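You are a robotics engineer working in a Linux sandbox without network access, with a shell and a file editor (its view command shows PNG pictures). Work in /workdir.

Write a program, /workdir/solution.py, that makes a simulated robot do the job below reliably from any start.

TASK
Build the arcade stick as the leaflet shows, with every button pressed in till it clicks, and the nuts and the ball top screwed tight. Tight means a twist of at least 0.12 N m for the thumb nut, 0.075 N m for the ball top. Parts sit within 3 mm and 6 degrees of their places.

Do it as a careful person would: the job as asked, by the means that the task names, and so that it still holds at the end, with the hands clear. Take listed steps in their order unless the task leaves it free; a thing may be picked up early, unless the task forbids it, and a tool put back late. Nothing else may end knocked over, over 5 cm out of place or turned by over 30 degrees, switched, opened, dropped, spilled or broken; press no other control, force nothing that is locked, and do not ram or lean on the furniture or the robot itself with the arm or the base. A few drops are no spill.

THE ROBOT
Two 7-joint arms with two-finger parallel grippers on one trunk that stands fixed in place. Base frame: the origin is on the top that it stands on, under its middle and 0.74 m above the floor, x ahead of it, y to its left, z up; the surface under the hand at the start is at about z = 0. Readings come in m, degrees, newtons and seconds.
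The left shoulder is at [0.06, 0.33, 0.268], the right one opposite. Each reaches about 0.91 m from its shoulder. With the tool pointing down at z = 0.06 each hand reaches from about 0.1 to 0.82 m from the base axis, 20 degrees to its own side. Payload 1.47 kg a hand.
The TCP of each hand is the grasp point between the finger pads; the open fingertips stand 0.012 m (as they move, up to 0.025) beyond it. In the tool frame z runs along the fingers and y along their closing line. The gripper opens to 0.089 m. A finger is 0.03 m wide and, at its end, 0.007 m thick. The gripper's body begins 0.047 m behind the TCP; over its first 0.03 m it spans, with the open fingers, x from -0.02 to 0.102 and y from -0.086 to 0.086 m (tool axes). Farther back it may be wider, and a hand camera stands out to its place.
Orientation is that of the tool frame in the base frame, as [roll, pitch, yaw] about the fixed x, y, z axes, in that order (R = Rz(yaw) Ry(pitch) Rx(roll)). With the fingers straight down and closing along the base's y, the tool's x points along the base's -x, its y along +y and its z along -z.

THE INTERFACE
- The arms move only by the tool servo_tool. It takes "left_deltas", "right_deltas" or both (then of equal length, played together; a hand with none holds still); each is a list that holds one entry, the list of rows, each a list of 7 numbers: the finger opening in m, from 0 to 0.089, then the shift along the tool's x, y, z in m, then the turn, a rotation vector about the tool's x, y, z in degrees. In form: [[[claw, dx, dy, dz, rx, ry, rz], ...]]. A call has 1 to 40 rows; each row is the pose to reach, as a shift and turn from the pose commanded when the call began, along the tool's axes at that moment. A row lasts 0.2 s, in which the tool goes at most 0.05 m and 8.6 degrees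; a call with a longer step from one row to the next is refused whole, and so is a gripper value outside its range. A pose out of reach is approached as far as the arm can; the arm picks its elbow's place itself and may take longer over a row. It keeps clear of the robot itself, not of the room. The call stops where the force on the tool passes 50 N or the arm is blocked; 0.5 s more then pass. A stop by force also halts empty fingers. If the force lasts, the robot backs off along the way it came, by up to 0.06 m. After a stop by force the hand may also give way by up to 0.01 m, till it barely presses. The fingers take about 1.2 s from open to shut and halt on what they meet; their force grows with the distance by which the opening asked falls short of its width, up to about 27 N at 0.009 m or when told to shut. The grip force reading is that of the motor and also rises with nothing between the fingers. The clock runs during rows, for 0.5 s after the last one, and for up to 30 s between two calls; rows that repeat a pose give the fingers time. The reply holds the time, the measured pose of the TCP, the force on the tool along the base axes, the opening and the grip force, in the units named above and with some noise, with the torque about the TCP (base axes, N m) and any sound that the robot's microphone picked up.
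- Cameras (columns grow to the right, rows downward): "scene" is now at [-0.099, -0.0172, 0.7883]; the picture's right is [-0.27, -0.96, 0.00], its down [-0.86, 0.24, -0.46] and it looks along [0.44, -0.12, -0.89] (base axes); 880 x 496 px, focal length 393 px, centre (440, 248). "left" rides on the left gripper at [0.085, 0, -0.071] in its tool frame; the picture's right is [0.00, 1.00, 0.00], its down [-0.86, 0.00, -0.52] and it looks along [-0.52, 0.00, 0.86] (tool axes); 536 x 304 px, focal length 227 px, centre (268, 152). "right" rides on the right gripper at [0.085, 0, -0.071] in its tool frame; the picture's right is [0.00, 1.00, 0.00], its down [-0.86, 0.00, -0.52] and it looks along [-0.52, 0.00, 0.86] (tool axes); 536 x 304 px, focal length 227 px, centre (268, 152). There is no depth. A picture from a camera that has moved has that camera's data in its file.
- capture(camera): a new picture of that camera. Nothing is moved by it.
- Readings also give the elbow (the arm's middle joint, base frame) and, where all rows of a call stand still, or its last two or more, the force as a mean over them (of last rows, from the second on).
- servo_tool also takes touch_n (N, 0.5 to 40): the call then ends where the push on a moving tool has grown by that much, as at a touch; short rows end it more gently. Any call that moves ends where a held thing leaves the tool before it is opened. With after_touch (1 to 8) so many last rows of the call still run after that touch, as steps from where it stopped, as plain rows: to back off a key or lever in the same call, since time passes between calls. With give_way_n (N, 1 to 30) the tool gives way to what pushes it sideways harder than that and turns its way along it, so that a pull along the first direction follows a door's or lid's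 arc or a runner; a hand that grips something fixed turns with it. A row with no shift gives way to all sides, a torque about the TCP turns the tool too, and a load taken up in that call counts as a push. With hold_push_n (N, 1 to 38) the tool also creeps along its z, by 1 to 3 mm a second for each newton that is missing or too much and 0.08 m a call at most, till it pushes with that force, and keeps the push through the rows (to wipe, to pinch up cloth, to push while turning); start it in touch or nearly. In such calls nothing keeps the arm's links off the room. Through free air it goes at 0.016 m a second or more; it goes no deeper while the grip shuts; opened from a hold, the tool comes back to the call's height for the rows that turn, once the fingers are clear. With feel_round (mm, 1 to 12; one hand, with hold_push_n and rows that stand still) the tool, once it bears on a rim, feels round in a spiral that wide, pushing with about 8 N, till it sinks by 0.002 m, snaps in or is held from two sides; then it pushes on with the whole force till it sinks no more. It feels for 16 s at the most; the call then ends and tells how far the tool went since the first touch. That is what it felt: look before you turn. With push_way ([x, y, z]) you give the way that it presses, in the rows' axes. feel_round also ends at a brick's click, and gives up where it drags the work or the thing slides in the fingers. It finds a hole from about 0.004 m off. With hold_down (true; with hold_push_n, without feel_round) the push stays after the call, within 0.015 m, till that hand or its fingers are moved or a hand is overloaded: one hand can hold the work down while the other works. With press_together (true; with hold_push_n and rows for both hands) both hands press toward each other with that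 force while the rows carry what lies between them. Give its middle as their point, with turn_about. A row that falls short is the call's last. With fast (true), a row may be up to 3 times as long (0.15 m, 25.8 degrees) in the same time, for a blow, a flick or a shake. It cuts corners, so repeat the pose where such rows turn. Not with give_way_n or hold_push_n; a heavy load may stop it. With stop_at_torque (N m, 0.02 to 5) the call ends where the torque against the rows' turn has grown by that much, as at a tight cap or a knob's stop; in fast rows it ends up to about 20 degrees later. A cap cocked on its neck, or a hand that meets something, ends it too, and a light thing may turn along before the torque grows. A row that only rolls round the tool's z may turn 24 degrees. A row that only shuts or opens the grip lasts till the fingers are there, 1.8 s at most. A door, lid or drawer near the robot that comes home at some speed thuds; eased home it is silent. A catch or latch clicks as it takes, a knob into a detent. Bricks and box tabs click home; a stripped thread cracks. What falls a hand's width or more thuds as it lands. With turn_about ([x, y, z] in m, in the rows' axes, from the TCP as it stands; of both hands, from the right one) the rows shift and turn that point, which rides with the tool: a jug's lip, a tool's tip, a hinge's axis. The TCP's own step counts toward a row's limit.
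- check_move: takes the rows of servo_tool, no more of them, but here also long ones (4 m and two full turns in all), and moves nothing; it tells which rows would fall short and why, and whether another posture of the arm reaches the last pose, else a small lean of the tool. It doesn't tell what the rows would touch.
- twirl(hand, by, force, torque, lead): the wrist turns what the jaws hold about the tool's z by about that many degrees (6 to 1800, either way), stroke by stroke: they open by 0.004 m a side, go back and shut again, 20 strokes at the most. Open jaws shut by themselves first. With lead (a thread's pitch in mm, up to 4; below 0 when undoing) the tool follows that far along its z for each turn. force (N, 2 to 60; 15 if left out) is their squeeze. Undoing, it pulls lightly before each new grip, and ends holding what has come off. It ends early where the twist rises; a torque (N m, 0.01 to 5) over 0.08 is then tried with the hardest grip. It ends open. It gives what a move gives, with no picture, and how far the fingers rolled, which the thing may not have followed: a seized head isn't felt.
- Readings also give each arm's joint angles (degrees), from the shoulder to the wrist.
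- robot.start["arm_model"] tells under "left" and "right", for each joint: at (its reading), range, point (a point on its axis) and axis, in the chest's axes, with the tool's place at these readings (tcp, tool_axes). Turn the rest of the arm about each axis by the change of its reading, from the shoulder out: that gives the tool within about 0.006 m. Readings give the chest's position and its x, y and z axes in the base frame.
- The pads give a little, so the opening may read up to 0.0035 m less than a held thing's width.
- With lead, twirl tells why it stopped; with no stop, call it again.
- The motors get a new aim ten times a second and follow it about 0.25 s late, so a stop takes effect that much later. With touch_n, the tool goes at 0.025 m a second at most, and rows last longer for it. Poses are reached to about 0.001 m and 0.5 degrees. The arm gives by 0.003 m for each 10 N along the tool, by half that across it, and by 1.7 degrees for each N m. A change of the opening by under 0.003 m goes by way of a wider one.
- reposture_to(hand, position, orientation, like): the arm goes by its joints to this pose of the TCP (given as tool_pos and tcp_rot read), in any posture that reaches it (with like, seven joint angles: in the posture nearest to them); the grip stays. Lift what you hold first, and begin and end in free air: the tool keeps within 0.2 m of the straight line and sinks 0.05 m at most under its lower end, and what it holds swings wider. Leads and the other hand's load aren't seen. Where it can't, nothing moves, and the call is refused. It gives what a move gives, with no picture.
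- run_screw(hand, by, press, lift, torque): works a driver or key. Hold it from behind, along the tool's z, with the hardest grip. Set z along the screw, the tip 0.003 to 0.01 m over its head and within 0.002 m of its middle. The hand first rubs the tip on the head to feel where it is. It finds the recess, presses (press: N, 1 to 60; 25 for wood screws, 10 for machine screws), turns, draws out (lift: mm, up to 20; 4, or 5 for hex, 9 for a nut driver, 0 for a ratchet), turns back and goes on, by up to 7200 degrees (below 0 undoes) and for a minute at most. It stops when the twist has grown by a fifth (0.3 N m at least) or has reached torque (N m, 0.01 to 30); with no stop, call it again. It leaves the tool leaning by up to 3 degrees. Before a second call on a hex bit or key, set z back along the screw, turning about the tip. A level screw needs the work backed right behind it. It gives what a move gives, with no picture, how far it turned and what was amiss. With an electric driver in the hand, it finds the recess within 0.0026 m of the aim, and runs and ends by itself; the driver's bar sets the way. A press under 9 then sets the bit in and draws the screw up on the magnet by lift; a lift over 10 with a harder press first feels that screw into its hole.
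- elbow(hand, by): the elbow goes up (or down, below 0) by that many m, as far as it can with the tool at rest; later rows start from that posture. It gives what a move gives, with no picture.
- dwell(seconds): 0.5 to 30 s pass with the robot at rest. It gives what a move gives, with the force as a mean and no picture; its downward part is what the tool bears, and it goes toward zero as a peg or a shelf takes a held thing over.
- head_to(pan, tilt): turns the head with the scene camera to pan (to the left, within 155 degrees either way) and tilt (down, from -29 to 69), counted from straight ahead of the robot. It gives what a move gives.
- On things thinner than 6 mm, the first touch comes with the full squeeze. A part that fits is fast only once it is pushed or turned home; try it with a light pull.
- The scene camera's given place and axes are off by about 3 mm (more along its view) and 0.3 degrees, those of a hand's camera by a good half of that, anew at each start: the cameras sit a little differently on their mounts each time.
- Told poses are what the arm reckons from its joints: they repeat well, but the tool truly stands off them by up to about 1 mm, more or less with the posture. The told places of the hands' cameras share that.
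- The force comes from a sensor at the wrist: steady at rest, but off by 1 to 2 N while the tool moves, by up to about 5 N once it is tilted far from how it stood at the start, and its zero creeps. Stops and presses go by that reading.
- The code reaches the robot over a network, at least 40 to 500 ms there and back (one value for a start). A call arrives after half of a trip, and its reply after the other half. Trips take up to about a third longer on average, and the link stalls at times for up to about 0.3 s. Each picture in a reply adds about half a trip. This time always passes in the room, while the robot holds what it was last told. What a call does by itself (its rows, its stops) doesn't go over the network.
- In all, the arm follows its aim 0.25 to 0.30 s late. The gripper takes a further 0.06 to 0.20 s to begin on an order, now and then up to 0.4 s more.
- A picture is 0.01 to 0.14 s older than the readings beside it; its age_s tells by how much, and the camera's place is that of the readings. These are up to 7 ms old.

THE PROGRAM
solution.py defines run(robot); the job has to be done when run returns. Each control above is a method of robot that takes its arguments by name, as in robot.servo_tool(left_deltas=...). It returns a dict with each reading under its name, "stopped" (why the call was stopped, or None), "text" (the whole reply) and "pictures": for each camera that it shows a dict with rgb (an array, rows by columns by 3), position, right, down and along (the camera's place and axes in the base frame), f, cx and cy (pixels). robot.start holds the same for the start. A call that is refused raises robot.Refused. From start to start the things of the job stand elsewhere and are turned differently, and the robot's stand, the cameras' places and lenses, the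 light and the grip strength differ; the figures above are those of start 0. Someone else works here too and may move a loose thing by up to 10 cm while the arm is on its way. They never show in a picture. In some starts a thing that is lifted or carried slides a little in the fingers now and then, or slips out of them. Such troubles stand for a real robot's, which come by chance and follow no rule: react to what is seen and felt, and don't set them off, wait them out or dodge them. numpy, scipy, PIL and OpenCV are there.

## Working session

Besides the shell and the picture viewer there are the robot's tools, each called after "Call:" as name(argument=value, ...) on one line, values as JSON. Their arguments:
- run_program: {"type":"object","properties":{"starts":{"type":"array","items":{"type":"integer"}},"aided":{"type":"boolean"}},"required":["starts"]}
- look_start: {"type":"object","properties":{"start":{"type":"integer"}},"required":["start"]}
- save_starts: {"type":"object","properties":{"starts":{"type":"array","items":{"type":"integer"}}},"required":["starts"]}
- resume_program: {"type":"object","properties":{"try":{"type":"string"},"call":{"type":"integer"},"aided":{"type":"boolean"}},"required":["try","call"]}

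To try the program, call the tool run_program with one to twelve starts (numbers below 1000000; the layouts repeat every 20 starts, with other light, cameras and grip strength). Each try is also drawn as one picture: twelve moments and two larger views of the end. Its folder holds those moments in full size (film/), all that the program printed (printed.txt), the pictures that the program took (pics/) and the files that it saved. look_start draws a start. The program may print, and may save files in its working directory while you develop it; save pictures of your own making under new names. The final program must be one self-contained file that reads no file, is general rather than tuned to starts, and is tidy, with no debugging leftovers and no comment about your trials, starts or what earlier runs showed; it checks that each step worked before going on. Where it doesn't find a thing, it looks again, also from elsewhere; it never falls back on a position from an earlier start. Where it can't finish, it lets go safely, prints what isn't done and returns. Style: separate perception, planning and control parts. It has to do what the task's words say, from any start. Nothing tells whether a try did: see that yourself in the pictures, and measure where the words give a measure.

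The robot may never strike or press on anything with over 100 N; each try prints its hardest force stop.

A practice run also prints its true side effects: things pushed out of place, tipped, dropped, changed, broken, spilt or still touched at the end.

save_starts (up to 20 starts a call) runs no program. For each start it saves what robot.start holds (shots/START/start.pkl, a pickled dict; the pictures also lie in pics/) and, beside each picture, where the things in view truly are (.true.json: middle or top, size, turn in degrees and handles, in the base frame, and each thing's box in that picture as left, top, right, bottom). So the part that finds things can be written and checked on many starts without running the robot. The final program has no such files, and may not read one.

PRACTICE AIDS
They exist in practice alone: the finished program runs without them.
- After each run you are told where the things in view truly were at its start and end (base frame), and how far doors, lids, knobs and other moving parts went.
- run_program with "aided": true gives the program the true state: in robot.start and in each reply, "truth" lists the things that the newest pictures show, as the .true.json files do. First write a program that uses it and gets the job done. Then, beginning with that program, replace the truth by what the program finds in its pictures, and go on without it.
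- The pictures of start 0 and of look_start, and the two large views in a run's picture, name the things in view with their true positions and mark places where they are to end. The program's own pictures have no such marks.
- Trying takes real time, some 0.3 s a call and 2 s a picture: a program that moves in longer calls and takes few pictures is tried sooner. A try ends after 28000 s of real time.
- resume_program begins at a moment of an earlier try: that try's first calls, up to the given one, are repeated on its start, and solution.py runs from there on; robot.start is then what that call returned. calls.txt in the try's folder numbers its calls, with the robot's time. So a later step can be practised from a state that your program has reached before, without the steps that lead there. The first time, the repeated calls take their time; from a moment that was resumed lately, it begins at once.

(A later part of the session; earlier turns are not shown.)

```bash
cd /workdir && cat src/finders.py src/vision.py
```

```text
from vision import *
# ============================================================================
# Perception: finding the room and the parts
# ============================================================================

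CELL = 0.0025
TABLE_X = np.arange(-0.07, 0.74, CELL)
TABLE_Y = np.arange(-1.05, 0.50, CELL)


def table_grid(z):
    return np.dstack([*np.meshgrid(TABLE_X, TABLE_Y, indexing='ij'), np.full((len(TABLE_X), len(TABLE_Y)), z)])


def from_above(pictures, z, value):
    """The mean of `value(picture, pixels, points)` over the pictures that see each cell of the level z, and their count."""
    points = table_grid(z)
    total, count = np.zeros((2, *points.shape[:2]), np.float32)
    for picture in pictures:
        pixels = picture.project(points)
        seen = picture.at(picture.clear, pixels)
        total[seen] += value(picture, pixels[seen], points[seen])
        count += seen
    return total / np.maximum(count, 1), count


def colour_from_above(pictures, z, colours):
    return from_above(pictures, z, lambda picture, pixels, _: picture.at(picture.coloured(colours), pixels))[0]


def lines_from_above(pictures, direction):
    """How much each cell of the table looks like an edge that runs along `direction`."""
    def agreement(picture, pixels, points):
        tx, ty = unit(picture.project(points + MM * np.array(direction)) - pixels).T
        return np.sum(picture.at(picture.edges, pixels) * np.c_[ty * ty - tx * tx, -2 * tx * ty], 1)
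    return from_above(pictures, 0.0, agreement)


def find_wall(pictures, left_of_it):
    """The y of the line where the table meets the wall on the right, or None."""
    agreement, count = lines_from_above(pictures, (1, 0, 0))
    length = (count > 0).sum(0) * CELL
    score = agreement.sum(0) * CELL / np.maximum(length, 0.3) * (TABLE_Y < left_of_it)
    if score.max() < 0.4:
        return None
    nearest = TABLE_Y[score > max(0.4, 0.75 * score.max())].max()
    around = (TABLE_Y > nearest - 0.015) & (TABLE_Y < nearest + CELL) & (score > 0.3)
    return float(np.average(TABLE_Y[around], weights=score[around]))


def find_leaflets(pictures, beyond):
    """The long edges across the back of the table at x > `beyond`, as (y from, y to, x)."""
    agreement, _ = lines_from_above(pictures, (0, 1, 0))
    edge = cv2.blur(cv2.dilate(agreement, np.ones((3, 1))), (9, 1)) > 0.45
    edge = cv2.morphologyEx((edge & (TABLE_X > beyond)[:, None]).astype(np.uint8), cv2.MORPH_CLOSE, np.ones((1, 5)))
    edge = cv2.morphologyEx(edge, cv2.MORPH_OPEN, np.ones((1, int(0.17 / CELL) | 1)))
    leaflets = []
    for left, top, width, *_ in sorted(cv2.connectedComponentsWithStats(edge)[2][1:].tolist(), key=lambda box: box[1]):
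        low, high, foot = TABLE_Y[left] - 0.008, TABLE_Y[left + width - 1] + 0.008, TABLE_X[top] + CELL
        if not any(a < (low + high) / 2 < b for a, b, _ in leaflets):
            leaflets.append((low, high, foot))
    return leaflets


def stencil(size, inside):
    """A filter that averages over the cells within `size` of its middle where `inside(points)` holds."""
    ticks = np.arange(-int(size / CELL), int(size / CELL) + 1) * CELL
    weights = inside(np.dstack(np.meshgrid(ticks, ticks, indexing='ij'))).astype(np.float32)
    return weights / weights.sum()


def peaks(score, least, apart, most):
    """Table positions of the strongest local maxima."""
    score, found, cells = score.copy(), [], int(apart / CELL)
    while len(found) < most and score.max() > least:
        i, j = np.unravel_index(score.argmax(), score.shape)
        found.append(np.array([TABLE_X[i], TABLE_Y[j], 0.0]))
        cv2.circle(score, (int(j), int(i)), cells, 0, -1)
    return found


def find_case(pictures):
    """The open case, by its navy rim."""
    navy = colour_from_above(pictures, CASE.height, CASE.colours)
    guesses = []
    for yaw in range(-150, -29, 10):
        def band(low, high):
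            edge = Solid(np.zeros(2), 0, 0, CASE.half, yaw)
            return stencil(0.17, lambda xy: (edge.plan_distance(xy) > low) & (edge.plan_distance(xy) < high))
        score = cv2.filter2D(navy, -1, band(-0.01, 0) - 0.5 * band(-1, -0.035) - 0.7 * band(0.015, 0.03))
        guesses += [(score.max(), upright(p, yaw)) for p in peaks(score, 0.25, 0.1, 1)]
    if not guesses:
        return None
    pose = search(pictures, CASE.shape, max(guesses, key=lambda guess: guess[0])[1], 0.012, 0.0015, np.arange(-7, 7.1, 1))
    fit = refine(pictures, CASE.shape, pose, SLIDE_AND_TURN)
    return fit if fit.quality > 0.35 else None


def colour_filter(kind):
    """A filter that answers to the patch of colour that a part makes from above; of the panel, that is the printed ring."""
    if kind is PANEL:
        return sum(weight * stencil(0.046, lambda xy: np.abs(norm(xy) - radius) < 0.003)
                   for radius, weight in ((0.021, -0.6), (0.031, 1), (0.041, -0.6)))
    size = kind.radius or kind.half[1]
    surround = stencil(3 * size, lambda xy: (norm(xy) > 2 * size) & (norm(xy) < 3 * size))
    return stencil(3 * size, lambda xy: norm(xy) < size) - (0.3 if kind is LEVER else 0.7) * surround


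def find_panel(pictures, z=STAND_HEIGHT[PANEL], least=0.35):
    """The panel, at the height z or on the table, by its printed ring and its holes."""
    teal = colour_from_above(pictures, z + PANEL.height, PANEL.colours)
    to_ring = Pose(np.r_[LEVER_AT * MM, 0])
    about_ring = PANEL.shape.placed(to_ring.inverse())
    fits = []
    for centre in peaks(cv2.filter2D(teal, -1, colour_filter(PANEL)), 0.12, 0.05, 3):
        near = sorted(pictures, key=lambda picture: norm(picture.eye - centre) - picture.sees(centre))[:2]
        pose = search(near, about_ring, upright(centre + z * UP), 0.004, 0.002, np.arange(0, 360, 3.0))
        pose = search(near, about_ring, pose, 0.003, 0.001, np.arange(-3, 3.1, 1))
        fits.append(refine(pictures, PANEL.shape, pose @ to_ring.inverse(), SLIDE_AND_TURN))
        if fits[-1].quality > 0.5:
            break
    if z < CASE.height:
        fits += [refine(pictures, PANEL.shape, fit.pose.raised(-z), SLIDE_AND_TURN, (8, 5, 2.5, 1.5)) for fit in fits]
    return max((fit for fit in fits if fit.quality > least and fit.seen > 0.1), key=lambda fit: fit.quality, default=None)


LEAST_COLOUR = {LEVER: 0.05, BOARD: 0.17, NUT: 0.3, WHITE: 0.3, WASHER: 0.4}
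SEARCH_SPAN = {LEVER: 0.044, SLEEVE: 0.017}
USUAL_QUALITY = {LEVER: 0.8, BOARD: 0.8, NUT: 0.85, SLEEVE: 0.8, WASHER: 0.8, BALL: 0.9}


def merit(kind, fit):
    """A fit's quality in relation to what a true part of this kind reaches."""
    return fit.quality / USUAL_QUALITY.get(kind, 0.68)


def match_part(picture, kind, pose, span):
    """The best fit of an upright part of this kind near `pose`, at any turn."""
    step = 1.3 * picture.pixel_size(pose.p)
    if kind.symmetry:
        pose = search([picture], kind.shape, pose, span, max(1.7 * step, 0.002), np.arange(0, kind.symmetry, 7.5), count=60)
        pose = search([picture], kind.shape, pose, 0.004, step, (-5, -2.5, 0, 2.5, 5))
        return refine([picture], kind.shape, pose, SLIDE_AND_TURN)
    return refine([picture], kind.shape, search([picture], kind.shape, pose, span, step), SLIDE)


def find_parts(picture, kinds, likely):
    """The upright parts (kind, fit) that the picture shows, the surest first; `likely(points)` weighs the places."""
    found = []
    for kind in kinds:
        foot = STAND_HEIGHT.get(kind, 0.0)
        level = foot + 0.7 * kind.height
        size = kind.radius or kind.half[1]
        colour = colour_from_above([picture], level, kind.colours)
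        colour[colour > 0] *= likely(table_grid(level)[colour > 0])
        least = LEAST_COLOUR.get(kind, 0.45)
        for centre in peaks(cv2.filter2D(colour, -1, colour_filter(kind)), 0.6 * least, 1.6 * size, kind.count + 5):
            fit = match_part(picture, kind, upright(centre + foot * UP), SEARCH_SPAN.get(kind, 0.6 * size + 0.003))
            if merit(kind, fit) > 0.68 and fit.seen > 0.6 and colour_share(picture, kind.shape, fit.pose, kind.colours) > least:
                found.append((kind, fit))
    distinct = []
    for kind, fit in sorted(found, key=lambda entry: -merit(*entry)):
        if not any(overlap(kind, fit.pose, other, known.pose) for other, known in distinct):
            distinct.append((kind, fit))
    return distinct


def sight_held(picture, kind, expected):
    """Fits a part that is held at about `expected` and may have slid down or swung in the fingers."""
    flat = SLIDE_AND_TURN if kind.symmetry else SLIDE
    starts = [search([picture], kind.shape, expected.raised(-slid * MM), 0.004, 0.0006) for slid in (0, 4, 8)]
    fit = refine([picture], kind.shape, starts[0], flat, count=300)
    slid = max((refine([picture], kind.shape, start, flat + (2,), count=300) for start in starts), key=lambda fit: fit.quality)
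    log('      held0', (fit.pose.p - expected.p) / MM, round(fit.quality, 2), 'slid', (slid.pose.p - expected.p) / MM, round(slid.quality, 2))  # DEV
    if norm(fit.pose.p - expected.p) > 0.002 or fit.quality < 0.8 * slid.quality:
        fit = slid
    swung = refine([picture], kind.shape, fit.pose, flat + (2, 3, 4), count=300)
    return swung if kind is not BALL and swung.pose.tilt > 5 and swung.quality > fit.quality else fit


def overlap(kind, pose, other, other_pose):
    """Whether two parts could not both stand where they are said to."""
    return norm(pose.p[:2] - other_pose.p[:2]) < sum(k.radius or k.half[1] for k in (kind, other)) - 0.006


# ============================================================================
# Perception: parts that have fallen and may lie any way
# ============================================================================

PATCH_MIDDLE = {PANEL: (*LEVER_AT, 3), LEVER: (0, 0, 20), BOARD: (0, 0, 1), BALL: (0, 0, 14.85)}
STANCE_TILTS = {PANEL: (0, 9, 18), SLEEVE: (0, 45, 90), WASHER: (0, 25), BALL: (0,)}


def patch_of(kind):
    """The middle of the part's patch of colour, in the part's frame."""
    return np.array(PATCH_MIDDLE.get(kind, (0, 0, kind.height / 2 / MM))) * MM


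def least_colour(kind):
    return 0.02 if kind is PANEL else 0.6 * LEAST_COLOUR.get(kind, 0.45)


def stances(kind, tilt):
    """Orientations with this tilt, spaced finely enough to start a fit from."""
    step, spin = (6, 45) if kind is PANEL else (15, 90)
    if tilt % 180 == 0:
        return [rot_z(heading) @ rot_y(tilt) for heading in range(0, kind.symmetry or 1, step)]
    return [rot_z(heading) @ rot_y(tilt) @ rot_z(turn) for heading in range(0, 360, step) for turn in range(0, kind.symmetry or 1, spin)]


def patch_middle(pictures, kind, near, stiffness):
    """The point where the pictures show the middle of a patch in the colours of this kind; `stiffness` holds it at `near`."""
    radius = min(np.hypot(kind.reach, kind.height / 2), 0.04) + 0.005
    for grown in (1.7, 1.3, 1, 1):
        across, eyes = [np.diag(stiffness)], [near]
        for picture in pictures:
            rays = unit(picture.rays(np.argwhere(picture.coloured(kind.colours))[:, ::-1]))
            rays = rays[norm(np.cross(rays, near - picture.eye)) < grown * radius]
            if len(rays):
                ray = unit(rays.mean(0))
                across.append(np.eye(3) - np.outer(ray, ray))
                eyes.append(picture.eye)
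        near = np.linalg.solve(np.sum(across, 0), np.einsum('kij,kj->i', across, eyes))
    return near


def fit_fallen(pictures, kind, near, floor):
    """The best fit, in any stance, of a part whose patch of colour lies at about `near`, on the `floor` or on something higher."""
    to_middle = Pose(patch_of(kind))
    shape, soft = ALL_ROUND[kind].placed(to_middle.inverse()), [picture.softened() for picture in pictures]
    span = {PANEL: 0.003, LEVER: 0.026, WHITE: 0.026, SLEEVE: 0.018, WASHER: 0.018}.get(kind, 0.01)
    on_floor, aloft = (patch_middle(pictures, kind, near, (0.01, 0.01, hold)) for hold in (100, 0.02))

    def start(R):
        resting = Pose((*on_floor[:2], floor - (np.vstack(shape.pieces) @ R[2]).min()), R)
        shifts = [disc_of_shifts(span, 0.002)]
        shifts += [disc_of_shifts(0.004, 0.002) + place - resting.p for place in aloft + np.outer((-0.004, 0, 0.004), UP) if place[2] > resting.p[2]]
        return best_shift(soft, shape, resting, np.vstack(shifts), 60)

    def worth(fit):
        rest = fit.pose(np.vstack(shape.pieces))[:, 2].min() - floor
        return fit.quality * min(fit.seen + 0.3, 1) * np.interp(rest, (-0.005, -0.002, 0.002, 0.004), (0.5, 1, 1, 0.88))

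    starts = [pose for tilt in STANCE_TILTS.get(kind, (0, 45, 87, 135, 180))
              for _, pose in sorted(map(start, stances(kind, tilt)), key=lambda entry: -entry[0])[:5]]
    fits = [refine(pictures, shape, pose, ANY_WAY, (3, 2, 1.5, 1.5)) for pose in starts]
    fit = max(fits, key=worth)
    if kind is BALL:
        fit.pose.R = ball_stance(pictures, fit.pose.p)
    return Fit(fit.pose @ to_middle.inverse(), worth(fit), fit.seen)


def ball_stance(pictures, centre):
    """The ball's axes, from the dark spot that its threaded hole makes; upright if no picture shows that."""
    axes = rot_z(np.arange(0, 360, 4))[:, None] @ rot_y(np.arange(40, 181, 4))
    axes = axes.reshape(-1, 3, 3)
    spots = centre + np.vstack([(0, 0, -0.01485), drum(5.5, -14.85)[::8]]) @ np.swapaxes(axes, 1, 2)
    darkness = np.zeros(len(axes))
    for picture in pictures:
        red = picture.at(picture.rgb[..., 0], picture.project(spots))
        facing = np.sum(unit(spots[:, 0] - picture.eye) * axes[..., 2], 1) > 0.3
        darkness += facing * picture.sees(spots).all(1) * np.maximum(1 - red[:, 0] / red[:, 1:].min(1), 0)
    return axes[darkness.argmax()] if darkness.max() > 0.2 else np.eye(3)
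from parts import *
# ============================================================================
# Perception: pictures and shape matching
# ============================================================================

def finger_pieces(width):
    """Convex pieces (tool frame) that cover the fingers and their links."""
    half, tip = width / 2 / MM, fingertip(width) / MM
    pieces = [block((-16.5, 16.5), (half, half + 7.5), (tip + 0.5, tip - 12)),
              block((-16.5, 16.5), (half, half + 13), (tip - 10, tip - 40)),
              block((-15, 15), (half, half + 19), (tip - 33, tip - 46)),
              np.vstack([block((-12, 12), (half, half + 22), (tip - 43,)), block((-14, 14), (8, 52 + 0.6 * half), (-62,))])]
    return pieces + [piece * (1, -1, 1) for piece in pieces]


class Picture:
    """A picture with its camera's geometry, a mask of what the robot hides, and colour and edge maps."""

    HUES = {'orange': (10, 29, 0.55), 'brass': (35, 56, 0.42), 'teal': (170, 198, 0.42), 'blue': (210, 234, 0.36),
            'pale teal': (165, 205, 0.1), 'navy': (205, 245, 0.22), 'red': (-15, 9, 0.4)}
    EDGE_NOISE = 0.022

    def __init__(self, shot, correction, robot_spheres, fingers=()):
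        self.told = Pose(shot['position'], np.column_stack([shot['right'], shot['down'], shot['along']]))
        self.lens = (float(shot['f']), shot['cx'] - 0.5, shot['cy'] - 0.5)
        self.correct(correction)
        rgb = np.asarray(shot['rgb'], np.float32)
        self.size = np.array(rgb.shape[1::-1])
        self.clear = self._clear_of(robot_spheres, fingers)

        grey = self.clear & (np.ptp(rgb, axis=2) < 0.25 * rgb.max(2)) & (rgb.max(2) > 35) & (rgb.max(2) < 240)
        neutral = np.median(rgb[grey], 0) if grey.sum() > 500 else np.full(3, 110, np.float32)
        self.rgb = cv2.GaussianBlur(rgb * (110 / neutral), (0, 0), 0.7)
        gx, gy = (cv2.Sobel(np.log(self.rgb + 14), cv2.CV_32F, *order) / 8 for order in ((1, 0), (0, 1)))
        self.gradient = np.stack([gx, gy], 2) * self.clear[..., None, None]
        xx, xy, yy = (gx * gx).mean(2), (gx * gy).mean(2), (gy * gy).mean(2)
        self.edges = np.dstack([xx - yy, 2 * xy]) / (xx + yy + self.EDGE_NOISE ** 2)[..., None]
        self.edges[~self.clear] = 0
        self.colours = self._colour_masks()

    def correct(self, correction):
        """Sets the camera's geometry: the told one, shifted (mm), turned (degrees) and zoomed (percent)."""
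        self.correction = np.array(correction, float)
        camera = self.told @ Pose(self.correction[:3] * MM, rot_vec(self.correction[3:6]))
        f, cx, cy = self.lens
        self.eye, self.f = camera.p, f * (1 + self.correction[6] / 100)
        self.matrix = np.array([[self.f, 0, cx], [0, self.f, cy], [0, 0, 1]]) @ camera.R.T

    def without(self, pieces):
        """The same picture with the convex `pieces` masked out as well."""
        hidden = np.zeros(self.clear.shape, np.uint8)
        for piece in pieces:
            if ((piece - self.eye) @ self.matrix[2]).min() > 0.01:
                cv2.fillConvexPoly(hidden, cv2.convexHull(self.project(piece).round().astype(np.int32)), 1)
        masked = copy.copy(self)
        masked.clear = self.clear & (cv2.dilate(hidden, np.ones((5, 5), np.uint8)) == 0)
        return masked

    def softened(self):
        """The same picture with its edges spread, so that a rough guess already meets them."""
        soft = copy.copy(self)
        soft.edges = cv2.GaussianBlur(self.edges, (0, 0), 1.3)
        return soft

    def _clear_of(self, spheres, fingers):
        rays = unit(self.rays(np.dstack(np.meshgrid(*(np.arange(2, n, 4) for n in self.size)))))
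        centres = spheres[:, :3] - self.eye
        ahead = rays.astype(np.float32) @ centres.T.astype(np.float32)
        hit = (ahead > np.sqrt(np.maximum(norm(centres) ** 2 - spheres[:, 3] ** 2, 0))).any(-1)
        hidden = cv2.resize(hit.astype(np.uint8), tuple(self.size), interpolation=cv2.INTER_NEAREST)
        for piece in fingers:
            cv2.fillConvexPoly(hidden, cv2.convexHull(self.project(piece).round().astype(np.int32)), 1)
        hidden[[0, -1]] = hidden[:, [0, -1]] = 1
        return cv2.dilate(hidden, np.ones((3, 3), np.uint8)) == 0

    def _colour_masks(self):
        hue, saturation, value = cv2.split(cv2.cvtColor(self.rgb, cv2.COLOR_RGB2HSV))
        masks = {name: ((hue - low) % 360 < high - low) & (saturation > least) & (value > 22)
                 for name, (low, high, least) in self.HUES.items()}
        plain = np.where(self.clear & (saturation < 0.25), value, 110)[::4, ::4]
        around = cv2.medianBlur(np.clip(plain, 0, 255).astype(np.uint8), 25).astype(np.float32)
        relative = value / np.maximum(cv2.resize(around, tuple(self.size)), 40)
        masks['white'] = (relative > 1.27) & (saturation < 0.2)
        masks['dark'] = (relative < 0.6) & (saturation < 0.3)
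        masks['dim'] = (relative < 0.84) & (saturation < 0.3)
        return {name: mask & self.clear for name, mask in masks.items()}

    def coloured(self, colours):
        return np.any([self.colours[name] for name in colours], 0) & self.clear

    def project(self, points):
        h = (points - self.eye) @ self.matrix.T
        return h[..., :2] / np.maximum(h[..., 2:], 0.01)

    def rays(self, pixels):
        pixels = np.asarray(pixels, float)
        return np.concatenate([pixels, np.ones_like(pixels[..., :1])], -1) @ np.linalg.inv(self.matrix).T

    def pixel_size(self, point):
        return float(max((point - self.eye) @ self.matrix[2], 0.01) / self.f)

    def at(self, image, pixels):
        """Values of `image` at the nearest pixels; beyond the border, those of the border."""
        u, v = np.moveaxis(np.clip(pixels + 0.5, 0, self.size - 1).astype(int), -1, 0)
        return image[v, u]

    def sees(self, points):
        return self.at(self.clear, self.project(points))


@dataclass
class Outline:
    """Points on a shape's visible edges (part frame), with their normals in the picture and their pieces' contrast."""
    points: np.ndarray
    normals: np.ndarray
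    contrast: np.ndarray

    def agreement(self, picture, pixels):
        """How well the picture's edges at `pixels` run along the outline, from -1 to 1."""
        nx, ny = self.normals.T
        aligned = np.sum(picture.at(picture.edges, pixels) * np.c_[nx * nx - ny * ny, 2 * nx * ny], -1)
        if not self.contrast.any():
            return aligned
        gx, gy = np.einsum('...nak,nk->a...n', picture.at(picture.gradient, pixels), self.contrast)
        outward, along = gx * nx + gy * ny, gx * ny - gy * nx
        signed = (outward * np.abs(outward) - along ** 2) / (gx * gx + gy * gy + picture.EDGE_NOISE ** 2)
        return np.where(self.contrast.any(1), signed, aligned)


class Hull:
    """A convex piece's silhouette in a picture."""

    def __init__(self, picture, piece, pose):
        pixels = picture.project(pose(piece))
        order = cv2.convexHull(pixels.astype(np.float32), returnPoints=False)[:, 0]
        self.corners, self.pixels = piece[order], pixels[order]
        run = np.roll(self.pixels, -1, 0) - self.pixels
        self.outward = unit(run[:, ::-1] * (1, -1))
        self.lengths = np.r_[0, np.cumsum(norm(run))]

    def samples(self, spacing):
        along = np.arange(min(spacing, self.lengths[-1]) / 2, self.lengths[-1], spacing)
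        side = np.searchsorted(self.lengths, along, 'right') - 1
        share = ((along - self.lengths[side]) / np.diff(self.lengths)[side])[:, None]
        return self.corners[side] * (1 - share) + np.roll(self.corners, -1, 0)[side] * share, self.outward[side]

    def distance(self, pixels):
        return (pixels @ self.outward.T - np.sum(self.pixels * self.outward, 1)).max(1)


def outline(picture, shape, pose, count=130):
    """The edges of `shape` at `pose`; each piece hides those behind it."""
    pieces = shape.pieces[::1 if pose.inverse()(picture.eye)[2] > 0 else -1]
    hulls = [Hull(picture, piece, pose) for piece in (*pieces, *shape.sunk)]
    spacing = max(sum(hull.lengths[-1] for hull in hulls) / count, 1.2)
    points, normals, contrast = [], [], []
    for k, hull in enumerate(hulls):
        samples, outward = hull.samples(spacing)
        pixels = picture.project(pose(samples))
        free = np.ones(len(samples), bool)
        for cover in hulls[k + 1:len(pieces)]:
            free &= cover.distance(pixels) > 0.7
        if shape.sunk and k >= len(pieces) - 1:
            free &= hulls[-1 if k < len(pieces) else len(pieces) - 1].distance(pixels) < 0
        points.append(samples[free])
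        normals.append(outward[free])
        contrast.append(np.tile(shape.contrast[k] if k < len(shape.contrast) else ANY, (free.sum(), 1)))
    return Outline(np.vstack(points), np.vstack(normals), np.vstack(contrast))


def support(picture, edges, pose, shifts):
    """For each shift of the pose, the outline's summed agreement with the picture and the count of its visible points."""
    pixels = picture.project(pose(edges.points) + shifts[:, None])
    return edges.agreement(picture, pixels).sum(1), picture.at(picture.clear, pixels).sum(1)


def disc_of_shifts(span, step):
    ticks = np.arange(-int(span / step), int(span / step) + 1) * step
    return np.array([(x, y, 0) for x in ticks for y in ticks if np.hypot(x, y) <= span + step / 2])


def best_shift(pictures, shape, pose, shifts, count):
    """The score and the pose for that one of `shifts` which the pictures support best."""
    outlines = [outline(picture, shape, pose, count) for picture in pictures]
    agreement, seen = np.sum([support(p, edges, pose, shifts) for p, edges in zip(pictures, outlines)], 0)
    score = agreement / np.maximum(seen, 0.6 * max(1, *(len(edges.points) for edges in outlines)))
    return score.max(), pose.shifted(shifts[score.argmax()])


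def search(pictures, shape, pose, span, step, turns=(0,), count=90):
    """The pose within `span` of `pose`, and turned by one of `turns`, that the pictures support best."""
    shifts = disc_of_shifts(span, step)
    tries = [best_shift(pictures, shape, Pose(pose.p, rot_z(turn) @ pose.R), shifts, count) for turn in turns]
    return max(tries, key=lambda entry: entry[0])[1]


def nearest_edges(picture, edges, pixels, reach):
    """For each outline pixel, the signed distance to the strongest edge across it, and whether there is one."""
    steps = np.arange(-reach - 0.75, reach + 0.76, 0.25)
    grid = (pixels[:, None] + steps[:, None] * edges.normals[:, None]).astype(np.float32)
    profile = cv2.remap(picture.rgb, grid[..., 0], grid[..., 1], cv2.INTER_CUBIC, borderMode=cv2.BORDER_REPLICATE)
    rise = (profile[:, 4:] - profile[:, :-4]) / (profile.mean(1, keepdims=True) + 30)
    slope = np.where(edges.contrast.any(1)[:, None], np.einsum('nsk,nk->ns', rise, edges.contrast), norm(rise))
    peak = np.clip(slope.argmax(1), 1, slope.shape[1] - 2)
    before, top, after = (slope[np.arange(len(peak)), peak + k] for k in (-1, 0, 1))
    offset = steps[2:-2][peak] + 0.25 * np.clip((before - after) / (2 * (before - 2 * top + after) - 1e-9), -1, 1)
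    aligned = edges.agreement(picture, pixels + offset[:, None] * edges.normals) > 0.3
    return offset, aligned & (top >= np.maximum(before, after))


@dataclass
class Fit:
    """A fitted pose; `quality` is the share of the visible outline that lies on edges, `seen` the share that is visible."""
    pose: Pose
    quality: float
    seen: float


SLIDE = (0, 1)
SLIDE_AND_TURN = (0, 1, 5)
ANY_WAY = (0, 1, 2, 3, 4, 5)
CAMERA = (6, 7, 8, 9, 10, 11, 12)
CAMERA_STIFFNESS = (0.7, 0.7, 0.3, 70, 70, 70, 8)


def refine(pictures, shape, pose, freedoms, reaches=(2.5, 1.5, 1.5), count=200, trust=0.05):
    """Moves `pose` along its `freedoms` till the outline lies on the pictures' edges.

    The freedoms count x, y, z, the turns about them, and then the entries of the pictures' common correction.
    `trust` holds the pose at its first value where the edges say little.
    """
    stiffness = np.r_[np.full(6, trust), CAMERA_STIFFNESS][list(freedoms)]
    departure = np.r_[np.zeros(6), pictures[0].correction][list(freedoms)]

    def moved(values):
        change = np.zeros(13)
        change[list(freedoms)] = values
        if max(freedoms) in CAMERA:
            for picture in pictures:
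                picture.correct(correction + change[6:])
        return Pose(pose.p + change[:3] * MM, rot_vec(change[3:6]) @ pose.R)

    def across(trial):
        return np.concatenate([np.sum(p.project(trial(e.points)) * e.normals, 1) for p, e in zip(pictures, outlines)])

    for reach in (*reaches, None):
        correction = pictures[0].correction
        outlines = [outline(picture, shape, pose, count) for picture in pictures]
        measured = [(*nearest_edges(p, e, p.project(pose(e.points)), reach or 1.5), p.sees(pose(e.points)))
                    for p, e in zip(pictures, outlines) if len(e.points)]
        if not measured:
            return Fit(pose, 0.0, 0.0)
        offset, found, visible = map(np.concatenate, zip(*measured))
        found &= visible
        if reach is None or found.sum() < 8:
            break
        now = across(pose)
        slopes = np.column_stack([(across(moved(0.1 * axis)) - now) / 0.1 for axis in np.eye(len(freedoms))])[found]
        values = np.zeros(len(freedoms))
        for scale in (reach, reach / 2, reach / 4, reach / 4):
            weighted = slopes.T / (1 + ((slopes @ values - offset[found]) / scale) ** 2)
            values = np.linalg.solve(weighted @ slopes + np.diag(stiffness), weighted @ offset[found] - stiffness * departure)
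        pose, departure = moved(values), departure + values
    closeness = np.where(found, np.exp(-0.5 * (offset / 0.8) ** 2), 0)
    return Fit(pose, float(closeness.sum() / max(visible.sum(), 8)), float(visible.mean()))


def colour_share(picture, shape, pose, colours):
    """The share of the shape's visible silhouette that shows one of these colours."""
    pixels = picture.project(pose(np.vstack(shape.pieces)))
    low = np.clip(pixels.min(0).astype(int), 0, picture.size - 1)
    high = np.clip(pixels.max(0).astype(int) + 2, low + 1, picture.size)
    inside = np.zeros((high - low)[::-1], np.uint8)
    cv2.fillConvexPoly(inside, cv2.convexHull((np.clip(pixels - low, -5000, 5000)).round().astype(np.int32)), 1)
    window = np.s_[low[1]:high[1], low[0]:high[0]]
    inside = (inside > 0) & picture.clear[window]
    return float((picture.coloured(colours)[window] & inside).sum() / max(inside.sum(), 1))
```

```bash
cd /workdir && cat tools/build.py tools/digest.sh tools/st.py exp/slips.py; cat src/geometry.py | head -40
```

```text
"""build.py [dev] : concatenates src into solution.py; without 'dev' strips the DEV lines."""
import sys,re
dev='dev' in sys.argv
order='geometry robot_model parts vision finders scene planning grasps control skills job'.split()
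head='"""Builds the arcade stick with the right arm, guided by its hand camera and its sense of touch."""\n'
out=[]
for name in order:
    lines=open(f'/workdir/src/{name}.py').read().split('\n')
    lines=[l for l in lines if not re.match(r'from (%s) import \*'%'|'.join(order),l)]
    if not dev: lines=[l for l in lines if not l.rstrip().endswith('# DEV')]
    out.append('\n'.join(lines).strip('\n'))
text=head+'\n\n\n'.join(out)+'\n'
for a in sys.argv[1:]:
    if a.endswith('.py'): text+='\n\n'+open(a).read()
compile(text,'solution.py','exec')
open('/workdir/solution.py','w').write(text); print(len(text.split('\n')),'lines')
#!/bin/bash
for d in "$@"; do echo "== $d"; grep -E "TROUBLE|DOUBT|DROP|refused|posture off|not there|replan|sink short|leant|thud|crack|force on the tool passed|leaning|hardest" $d/log.txt | cut -c1-170 | head -${N:-24}; tail -1 $d/printed.txt | cut -c1-200; done
import sys,os; sys.path.insert(0,'/workdir/tools'); sys.path.insert(0,'/workdir/src'); os.chdir('/tmp')
from vis import draw,save,loadpic,glob,time
from job import *
import pickle,functools
np.set_printoptions(precision=2,suppress=True,linewidth=190)
KN={k.name:k for k in LOOSE_KINDS+[PANEL,CASE]}
@functools.lru_cache(None)
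def states(run):
    out={}
    with open(glob.glob(f'/workdir/runs/{run}')[0]+'/states.pkl','rb') as f:
        while True:
            try: n,s=pickle.load(f); out[n]=s
            except EOFError: return out
def get(run,n,corr=None):
    S=states(run); s=S[n]; r=s['reply']
    files=sorted(glob.glob(f'/workdir/runs/{run}/pics/*_right.png'),key=lambda f:int(os.path.basename(f).split('_')[0]))
    files=files[len(files)-len(S):]; f=files[sorted(S).index(n)]
    tool=Pose(r['right_tool_pos'],Rotation.from_euler('xyz',r['right_tcp_rot'],degrees=True).as_matrix())
    p=Picture(loadpic(f),S[max(S)]['correction'] if corr is None else corr,np.vstack([s['rest'],s['spheres']]),[tool(x) for x in finger_pieces(r['right_width'])])
    sc=Scene(Room(*s['room'])); sc.case=s['case'] and Pose(*s['case']); sc.mounted=[(KN[k],Pose(x)) for k,x in s['mounted']]
    sc.loose=[Part(KN[a[0]],Pose(a[1],a[2]),*a[3:]) for a in s['loose']]; sc.homes={KN[k]:Pose(a,b) for k,a,b in s.get('homes',[])}; sc.upset={KN[k] for k in s.get('upset',[])}; p.truth=s.get('truth') or r.get('truth')
    p.scene,p.tool,p.reply,p.file,p.n,p.run=sc,tool,r,f,n,run; p.load=s['load'] and Load(KN[s['load'][0]],Pose(*s['load'][1:]),tool)
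    return p
def planner(p):
    st=pickle.load(open('/workdir/shots/0/start.pkl','rb'))
    K=Kinematics(st['arm_model']['right'],np.array(p.reply['chest position'])); return Planner(K,p.scene,states(p.run)[p.n]['rest'])
def run(robot):
    global STEPS
    job=Job(robot); job.park_idle_arm(); job.persist(job.survey); w=job.worker; arm=job.arm; sc=job.scene
    rng=np.random.default_rng(int(abs(sc.case.p[1])*1000)+SEED); done=set(); original=Worker.insert
    def insert(self,seat):
        kind=self.load.kind
        if id(seat) not in done and kind.name in DROP:
            done.add(id(seat)); keep.append(seat)
            f=rng.uniform(0,1); a=arm.pose; goal=(sc.case@seat).p
            held=a@self.load.in_hand; at=held.p*(1-f)+goal*f; at[2]=held.p[2]*(1-f)+.13*f+.01
            way=unit((goal-held.p)*(1,1,0))*.03*rng.integers(2)
            tools=[t for t in placings(kind,upright(at-way,held.yaw+(wrap((sc.case@seat).yaw-held.yaw)*f if kind is PANEL else 0)),self.load.in_hand)]
            try:
                self.visit([(t,0) for t in tools],arm.width,0.); shut=arm.opening; load=self.load
                arm.move(arm.aim.shifted(2*way),step=.02,opening=arm.width+.006); arm.grip(shut)
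                log('DROPPED',kind.name,at/MM,round(f,2)); self.check(None)
            except Trouble as e:
                if 'slipped' in str(e): raise
                log('no drop',e)
        return original(self,seat)
    keep=[]; Worker.insert=insert; Worker.screw=lambda self,kind,pose,stroke:(self.release(.009))
    for kind,spot in STEPS:
        log('STEP',kind.name,spot,job.link.calls,job.link.reply['time'])
        seat=seat_at(kind,spot)
        if kind in THREADS: seat=entry_to(kind,seat); HANDLING[kind].seat=HANDLING[kind].enters
        try: job.persist(job.mount,kind,seat)
        except (Trouble,robot.Refused) as e:
            log('GAVE UP',kind.name,e); print('gave up',kind.name,e)
            if kind is PANEL: return
            if w.load: w.release(.01)
            w.rise_to(.17); w.lost_at=None
SEED=0; DROP=[k.name for k in LOOSE_KINDS]
import copy
import itertools
from dataclasses import dataclass, field

import cv2
import numpy as np
from scipy.spatial.transform import Rotation


# ============================================================================
# Geometry
# ============================================================================

MM = 0.001
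UP = np.array([0.0, 0.0, 1.0])


def rot_z(deg):
    a = np.radians(np.asarray(deg, float))
    c, s, o, i = np.cos(a), np.sin(a), np.zeros_like(a), np.ones_like(a)
    return np.stack([c, -s, o, s, c, o, o, o, i], -1).reshape(a.shape + (3, 3))


def rot_y(deg):
    a = np.radians(np.asarray(deg, float))
    c, s, o, i = np.cos(a), np.sin(a), np.zeros_like(a), np.ones_like(a)
    return np.stack([c, o, s, o, i, o, -s, o, c], -1).reshape(a.shape + (3, 3))


def rot_vec(deg):
    return Rotation.from_rotvec(deg, degrees=True).as_matrix()


def turn_of(R):
    return Rotation.from_matrix(R).as_rotvec(degrees=True)


def wrap(deg, period=360.0):
    return (np.asarray(deg) + period / 2) % period - period / 2
```

```bash
cd /workdir && grep -h -E "sits|DOUBT" runs/031_start65/log.txt runs/031_start75/log.txt runs/031_start68/log.txt runs/031_start76/log.txt runs/028*/log.txt | awk '{print}' | cut -c1-120 | sort | awk '{k=$2" "$3; c[k]++; if (c[k]<=7) print}' | head -90; grep -h strokes runs/031*/log.txt runs/028*/log.txt | cut -c1-150 | head -30
```

```text
   DOUBT TRUE [307, -323, 19] yaw -89.0 tilt 0 z [0.013, 0.024]
   sits ball top [-0.05  0.63] 0.73 1.0 colour 0.85
   sits ball top [-0.72 -0.36] 0.74 1.0 colour 0.87
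   sits dust washer [-0.07  0.17] 0.96 0.61 colour 0.94
   sits dust washer [-1.67  0.71] 0.97 0.65 colour 0.93
   sits encoder board [ 0.36 -0.26] 0.82 1.0 colour 0.6
   sits encoder board [ 0.59 -1.5 ] 0.81 1.0 colour 0.6
   sits encoder board [ 2.52 -0.11] 0.12 0.96 colour 0.45
   sits encoder board [-0.28 -0.27] 0.8 1.0 colour 0.59
   sits encoder board [-0.93  1.51] 0.63 1.0 colour 0.37
   sits encoder board [0.53 0.24] 0.67 1.0 colour 0.28
   sits encoder board [0.72 0.09] 0.83 1.0 colour 0.62
   sits lever unit [ 0.13 -1.05] 0.56 1.0 colour 0.22
   sits lever unit [ 0.23 -0.8 ] 0.6 1.0 colour 0.24
   sits lever unit [ 0.48 -1.09] 0.62 1.0 colour 0.23
   sits lever unit [ 0.61 -1.77] 0.57 1.0 colour 0.23
   sits lever unit [-0.03 -0.91] 0.56 1.0 colour 0.23
   sits lever unit [-0.13 -0.75] 0.6 1.0 colour 0.21
   sits lever unit [0.56 0.08] 0.57 1.0 colour 0.23
   sits orange button [ 0.01 -0.09] 0.62 0.98 colour 0.89
   sits orange button [-0.01 -0.01] 0.62 0.98 colour 0.89
   sits orange button [-0.08  0.31] 0.63 0.9 colour 0.86
   sits orange button [-0.23 -0.14] 0.59 0.91 colour 0.91
   sits orange button [0.05 0.24] 0.58 0.9 colour 0.87
   sits orange button [0.17 0.47] 0.65 0.8 colour 0.89
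   sits panel [-0.13 -0.16  0.  ] 0.91 0.55
   sits panel [-0.16 -0.14  0.  ] 0.87 0.56
   sits panel [-0.62  0.44  0.  ] 0.07 0.47
   sits panel [-0.67 -1.47  0.  ] 0.08 0.46
   sits panel [-0.71  0.07  0.  ] 0.06 0.47
   sits panel [-0.79 -1.04  0.  ] 0.87 0.54
   sits panel [-0.79 -1.19  0.  ] 0.88 0.54
   sits panel [-1.37  0.14  0.  ] 0.08 0.48
   sits panel [-1.76  0.86  0.  ] 0.1 0.48
   sits panel [0.06 0.18 0.  ] 0.08 0.48
   sits panel [0.82 0.34 0.  ] 0.86 0.54
   sits shaft sleeve [-0.36  0.31] 0.6 1.0 colour 0.65
   sits shaft sleeve [-1.26  0.69] 0.58 1.0 colour 0.68
   sits teal button [-0.01  0.33] 0.57 0.98 colour 0.85
   sits teal button [-0.01  0.36] 0.62 0.96 colour 0.81
   sits teal button [-0.02  0.24] 0.6 1.0 colour 0.85
   sits teal button [-0.08  0.21] 0.64 1.0 colour 0.86
   sits teal button [-0.22  0.37] 0.6 0.96 colour 0.83
   sits teal button [-0.24  0.24] 0.6 1.0 colour 0.85
   sits teal button [-0.28  0.44] 0.61 0.98 colour 0.83
   sits thumb nut [ 0.11 -0.19] 0.91 1.0 colour 0.88
   sits thumb nut [ 0.7  -0.17] 0.9 1.0 colour 0.86
   sits thumb nut [ 0.83 -0.37] 0.93 1.0 colour 0.87
   sits thumb nut [-0.32 -0.65] 0.84 1.0 colour 0.86
   sits thumb nut [-0.52 -0.27] 0.89 1.0 colour 0.85
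   sits thumb nut [-0.55 -0.1 ] 0.85 1.0 colour 0.87
   sits thumb nut [-0.62  0.1 ] 0.85 1.0 colour 0.84
   sits white button [ 0.33 -0.05] 0.52 1.0 colour 0.35
   sits white button [-0.16  0.16] 0.5 1.0 colour 0.54
   sits white button [-0.32  0.61] 0.55 1.0 colour 0.5
   sits white button [-0.38  0.05] 0.48 1.0 colour 0.44
   sits white button [-0.78  0.01] 0.49 1.0 colour 0.4
   sits white button [0.2  0.35] 0.53 1.0 colour 0.17
   strokes 8 -0.4 TRUE [328, -182, 59] yaw -63.0 tilt 0 z [0.051, 0.067]
     # 158 twirl 313.1 ['fingers rolled: 60.0', 'strokes: 2'] [ 0.5  0.2 -0.2]
   strokes 9 -0.4 TRUE [328, -182, 59] yaw -81.0 tilt 0 z [0.051, 0.067]
     # 163 twirl 335.2 ['fingers rolled: 60.0', 'strokes: 3'] [ 0.5  0.  -0.4]
   strokes 10 -0.4 TRUE [328, -182, 59] yaw -94.0 tilt 0 z [0.051, 0.067]
     # 168 twirl 354.7 ['fingers rolled: 1.0', 'strokes: 2', 'stopped: the twist at the wrist rose to the torque asked for'] [ 0.5  0.  -0.2]
   strokes 9 -0.2 TRUE [329, -378, 59] yaw -40.0 tilt 0 z [0.051, 0.067]
     # 211 twirl 474.9 ['fingers rolled: 10.0', 'strokes: 2', 'stopped: the twist at the wrist rose to the torque asked for'] [ 0.7 -0.1  0.1]
   strokes 14 -0.3 TRUE [202, -378, 59] yaw 148.0 tilt 0 z [0.051, 0.067]
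     # 270 twirl 621.2 ['fingers rolled: 10.0', 'strokes: 2', 'stopped: the twist at the wrist rose to the torque asked for'] [ 0.6  0.5 -0.2]
   strokes 9 1.4 TRUE [202, -182, 59] yaw -18.0 tilt 0 z [0.051, 0.067]
     # 315 twirl 738.3 ['fingers rolled: 20.0', 'strokes: 2', 'stopped: the twist at the wrist rose to the torque asked for'] [ 0.5  0.6 -0.2]
   strokes 4 0.3 
     # 668 twirl 1314.8 ['fingers rolled: 10.0', 'strokes: 2', 'stopped: the twist at the wrist rose to the torque asked for'] [ 0.3  0.1 -0.6]
   strokes 9 -0.4 TRUE [328, -82, 59] yaw 114.0 tilt 0 z [0.051, 0.067]
     # 136 twirl 267.5 ['fingers rolled: 10.0', 'strokes: 2', 'stopped: the twist at the wrist rose to the torque asked for'] [ 0.2 -0.1 -0.2]
   strokes 8 -0.3 TRUE [328, -278, 59] yaw -167.0 tilt 0 z [0.051, 0.067]
     # 190 twirl 393.5 ['fingers rolled: 41.0', 'strokes: 2', 'stopped: the twist at the wrist rose to the torque asked for'] [ 0.6  0.2 -0.5]
   strokes 14 -0.1 TRUE [202, -278, 59] yaw 71.0 tilt 0 z [0.051, 0.067]
     # 261 twirl 541.2 ['fingers rolled: 11.0', 'strokes: 2', 'stopped: the twist at the wrist rose to the torque asked for'] [ 0.3 -0.3  0.1]
   strokes 8 -0.2 TRUE [328, -282, 59] yaw -147.0 tilt 0 z [0.051, 0.067]
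     # 132 twirl 248.5 ['fingers rolled: 41.0', 'strokes: 2', 'stopped: the twist at the wrist rose to the torque asked for'] [0.2 0.3 0.4]
   strokes 8 -0.2 TRUE [328, -478, 59] yaw -100.0 tilt 0 z [0.051, 0.067]
     # 172 twirl 350.1 ['fingers rolled: 20.0', 'strokes: 2', 'stopped: the twist at the wrist rose to the torque asked for'] [0.  0.2 0.4]
   strokes 9 -0.1 TRUE [202, -478, 59] yaw 40.0 tilt 0 z [0.051, 0.067]
     # 214 twirl 457.8 ['fingers rolled: 10.0', 'strokes: 2', 'stopped: the twist at the wrist rose to the torque asked for'] [-0.3 -0.1  0.3]
   strokes 14 -0.2 TRUE [202, -281, 59] yaw -137.0 tilt 0 z [0.051, 0.067]
     # 271 twirl 585.4 ['fingers rolled: 60.0', 'strokes: 2'] [-0.7 -0.2  0. ]
   strokes 15 -0.2 TRUE [202, -281, 59] yaw -175.0 tilt 0 z [0.051, 0.067]
     # 276 twirl 606.5 ['fingers rolled: 60.0', 'strokes: 2'] [-0.9  0.3  0.2]
```

```bash
cd /workdir && grep -E "sits panel|sits encoder|DOUBT" runs/028*/log.txt runs/031*/log.txt runs/033*/log.txt | cut -c1-140 | head -40; grep -n -B14 -A2 "DOUBT" runs/031*/log.txt | cut -c1-220 | head -40
```

```text
runs/028_start68/log.txt:   sits encoder board [ 0.59 -1.5 ] 0.81 1.0 colour 0.6
runs/028_start68/log.txt:   sits panel [-0.79 -1.04  0.  ] 0.87 0.54
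runs/028_start76/log.txt:   sits encoder board [ 2.52 -0.11] 0.12 0.96 colour 0.45
runs/028_start76/log.txt:   DOUBT TRUE [307, -323, 19] yaw -89.0 tilt 0 z [0.013, 0.024]
runs/028_start79/log.txt:   sits encoder board [-0.28 -0.27] 0.8 1.0 colour 0.59
runs/028_start79/log.txt:   sits panel [-0.13 -0.16  0.  ] 0.91 0.55
runs/031_start65/log.txt:   sits encoder board [-0.93  1.51] 0.63 1.0 colour 0.37
runs/031_start65/log.txt:   sits panel [-0.16 -0.14  0.  ] 0.87 0.56
runs/031_start68/log.txt:   sits encoder board [ 0.36 -0.26] 0.82 1.0 colour 0.6
runs/031_start68/log.txt:   sits panel [-0.79 -1.19  0.  ] 0.88 0.54
runs/031_start75/log.txt:   sits encoder board [0.53 0.24] 0.67 1.0 colour 0.28
runs/031_start75/log.txt:   sits panel [0.82 0.34 0.  ] 0.86 0.54
runs/031_start76/log.txt:   sits encoder board [0.72 0.09] 0.83 1.0 colour 0.62
runs/031_start76/log.txt:   sits panel [-0.67 -1.47  0.  ] 0.08 0.46
runs/031_start76/log.txt:   sits panel [-0.62  0.44  0.  ] 0.07 0.47
runs/031_start76/log.txt:   sits panel [-1.37  0.14  0.  ] 0.08 0.48
runs/031_start76/log.txt:   sits panel [-0.71  0.07  0.  ] 0.06 0.47
runs/031_start76/log.txt:   sits panel [0.06 0.18 0.  ] 0.08 0.48
runs/031_start76/log.txt:   sits panel [-1.76  0.86  0.  ] 0.1 0.48
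runs/033_start45/log.txt:   sits encoder board [ 0.22 -3.24] 0.06 1.0 colour 0.0
runs/033_start45/log.txt:   sits encoder board [ 0.35 -3.16] 0.05 1.0 colour 0.0
runs/033_start45/log.txt:   sits encoder board [-0.01  1.39] 0.07 1.0 colour 0.0
runs/033_start45/log.txt:   sits encoder board [0.04 1.6 ] 0.06 1.0 colour 0.0
runs/033_start45/log.txt:   sits encoder board [-0.24  2.34] 0.04 1.0 colour 0.0
runs/033_start45/log.txt:   sits encoder board [0.95 2.33] 0.05 1.0 colour 0.0
runs/033_start45/log.txt:   sits encoder board [-0.22 -3.38] 0.07 1.0 colour 0.0
runs/033_start45/log.txt:   sits encoder board [-0.02  1.72] 0.04 1.0 colour 0.0
runs/033_start45/log.txt:   sits encoder board [0.16 1.92] 0.05 1.0 colour 0.0
runs/033_start45/log.txt:   sits encoder board [0.04 1.94] 0.06 1.0 colour 0.0
runs/033_start45/log.txt:   sits panel [0.56 0.76 0.  ] 0.88 0.55
runs/033_start45/log.txt:   DOUBT TRUE [328, -378, 59] yaw -8.0 tilt 180 z [0.051, 0.067]
runs/033_start45/log.txt:   DOUBT TRUE [202, -378, 59] yaw 157.0 tilt 180 z [0.051, 0.067]
runs/033_start45/log.txt:   DOUBT TRUE [202, -182, 59] yaw -23.0 tilt 180 z [0.051, 0.067]
```

```bash
cd /workdir && grep -n -B4 -A4 "left the tool" runs/033*/log.txt | cut -c1-200 | head -60; grep -n -B3 -A5 "left the tool" runs/031*/log.txt | cut -c1-200 | head -50
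```

```text
2325-     # 4048 servo_tool 7060.6 ['stops so far: 1, the hardest at 52 N', 'stopped in row 6 (right hand): the force on the tool passed its limit at 52 N (the readings are from after the stop)'] [ 1.
2326-   press 25 0 18.2
2327-     # 4049 servo_tool 7061.8 ['stops so far: 1, the hardest at 52 N'] [ 2.3 -4.8 24.2]
2328-TROUBLE the button did not go home 4049
2329:     # 4050 servo_tool 7063.2 ['stops so far: 1, the hardest at 52 N', 'stopped in row 3 (right hand): the held thing left the tool'] [ 1.5  0.3 -1.1]
2330:TROUBLE the arm was stopped: stopped in row 3 (right hand): the held thing left the tool; the commanded pose is now the measured one 4050
2331-     # 4051 servo_tool 7064.6 ['stops so far: 1, the hardest at 52 N'] [ 1.6  0.2 -0.8]
2332- hover white button 1.6 0.0
2333-     # 4052 reposture_to 7066.3 ['stops so far: 1, the hardest at 52 N'] [ 1.5  0.1 -0.6]
2334-     # 4053 dwell 7067.5 ['stops so far: 1, the hardest at 52 N'] [ 1.3  0.3 -0.5]
runs/031_start65/log.txt-74-   seen [ 490.64 -354.81    0.  ] 0.0 1.1 TRUE [491, -354, 8] yaw -51.0 tilt 0 z [0.0, 0.016]
runs/031_start65/log.txt-75-   grip 0.0195 [-0.24 -0.19  0.5 ]
runs/031_start65/log.txt-76- hover thumb nut 4.3 280.0
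runs/031_start65/log.txt:77:     # 106 reposture_to 180.6 ['stopped (right hand): the held thing left the tool'] [ 0.6  0.1 -0.1]
runs/031_start65/log.txt-78-   posture off [  -6.9    1.2    3.5  134.3    0.    44.3 -138.3] [ 17. -28.  12. 155.   7.  53.  23.]
runs/031_start65/log.txt-79-TROUBLE the thumb nut slipped out of the fingers 106
runs/031_start65/log.txt-80-DROP at [ 489.9 -355.1  123. ]
runs/031_start65/log.txt-81-  picture 110 186.6 [ 453.9 -354.8  195.1] [-17. -30.  16. 162.  29.  18. -26.]
runs/031_start65/log.txt-82-[('encoder board', [0.295, -0.319, 0.019], 0), ('lever unit', [0.259, -0.221, 0.05], 0), ('control panel', [0.266, -0.281, 0.05], 0), ('shaft sleeve', [0.43, -0.375, 0.019]
--
runs/031_start68/log.txt-147-   grip 0.0195 [-0.06 -0.03  0.7 ]
runs/031_start68/log.txt-148-TROUBLE the thumb nut slipped out of the fingers 278
runs/031_start68/log.txt-149-DROP at [ 343.5 -344.4  123.3]
runs/031_start68/log.txt:150:     # 279 servo_tool 564.1 ['stopped in row 2 (right hand): the held thing left the tool'] [0.3 0.  0.5]
--
runs/031_start76/log.txt-57-  picture 84 128.3 [ 384.8 -278.8  153.4] [ -13.  -10.   -2.  146.   41.   68. -136.]
runs/031_start76/log.txt-58-   case [ 264.91 -279.59] -89.8 0.66 0.34
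runs/031_start76/log.txt-59- hover panel 5.6 0.0
runs/031_start76/log.txt:60:     # 85 reposture_to 130.2 ['stopped (right hand): the held thing left the tool'] [ 0.4  0.6 -0.4]
runs/031_start76/log.txt-61-   posture off [  -9.3  -34.2  -13.9  165.    30.9   71.8 -132.2] [ -11.  -34.  -12.  165.   31.   72. -133.]
runs/031_start76/log.txt-62-TROUBLE the panel slipped out of the fingers 85
runs/031_start76/log.txt-63-DROP at [ 274.3 -278.1  153.1]
runs/031_start76/log.txt-64-  picture 89 134.0 [ 305.3 -296.4  195.1] [  21.  -20.  -24.  141.    7.   84. -152.]
runs/031_start76/log.txt-65-[('encoder board', [0.296, -0.319, 0.019], 0), ('lever unit', [0.259, -0.222, 0.05], 0), ('control panel', [0.247, -0.281, 0.081], 15), ('shaft sleeve', [0.201, -0.453, 0.0
```

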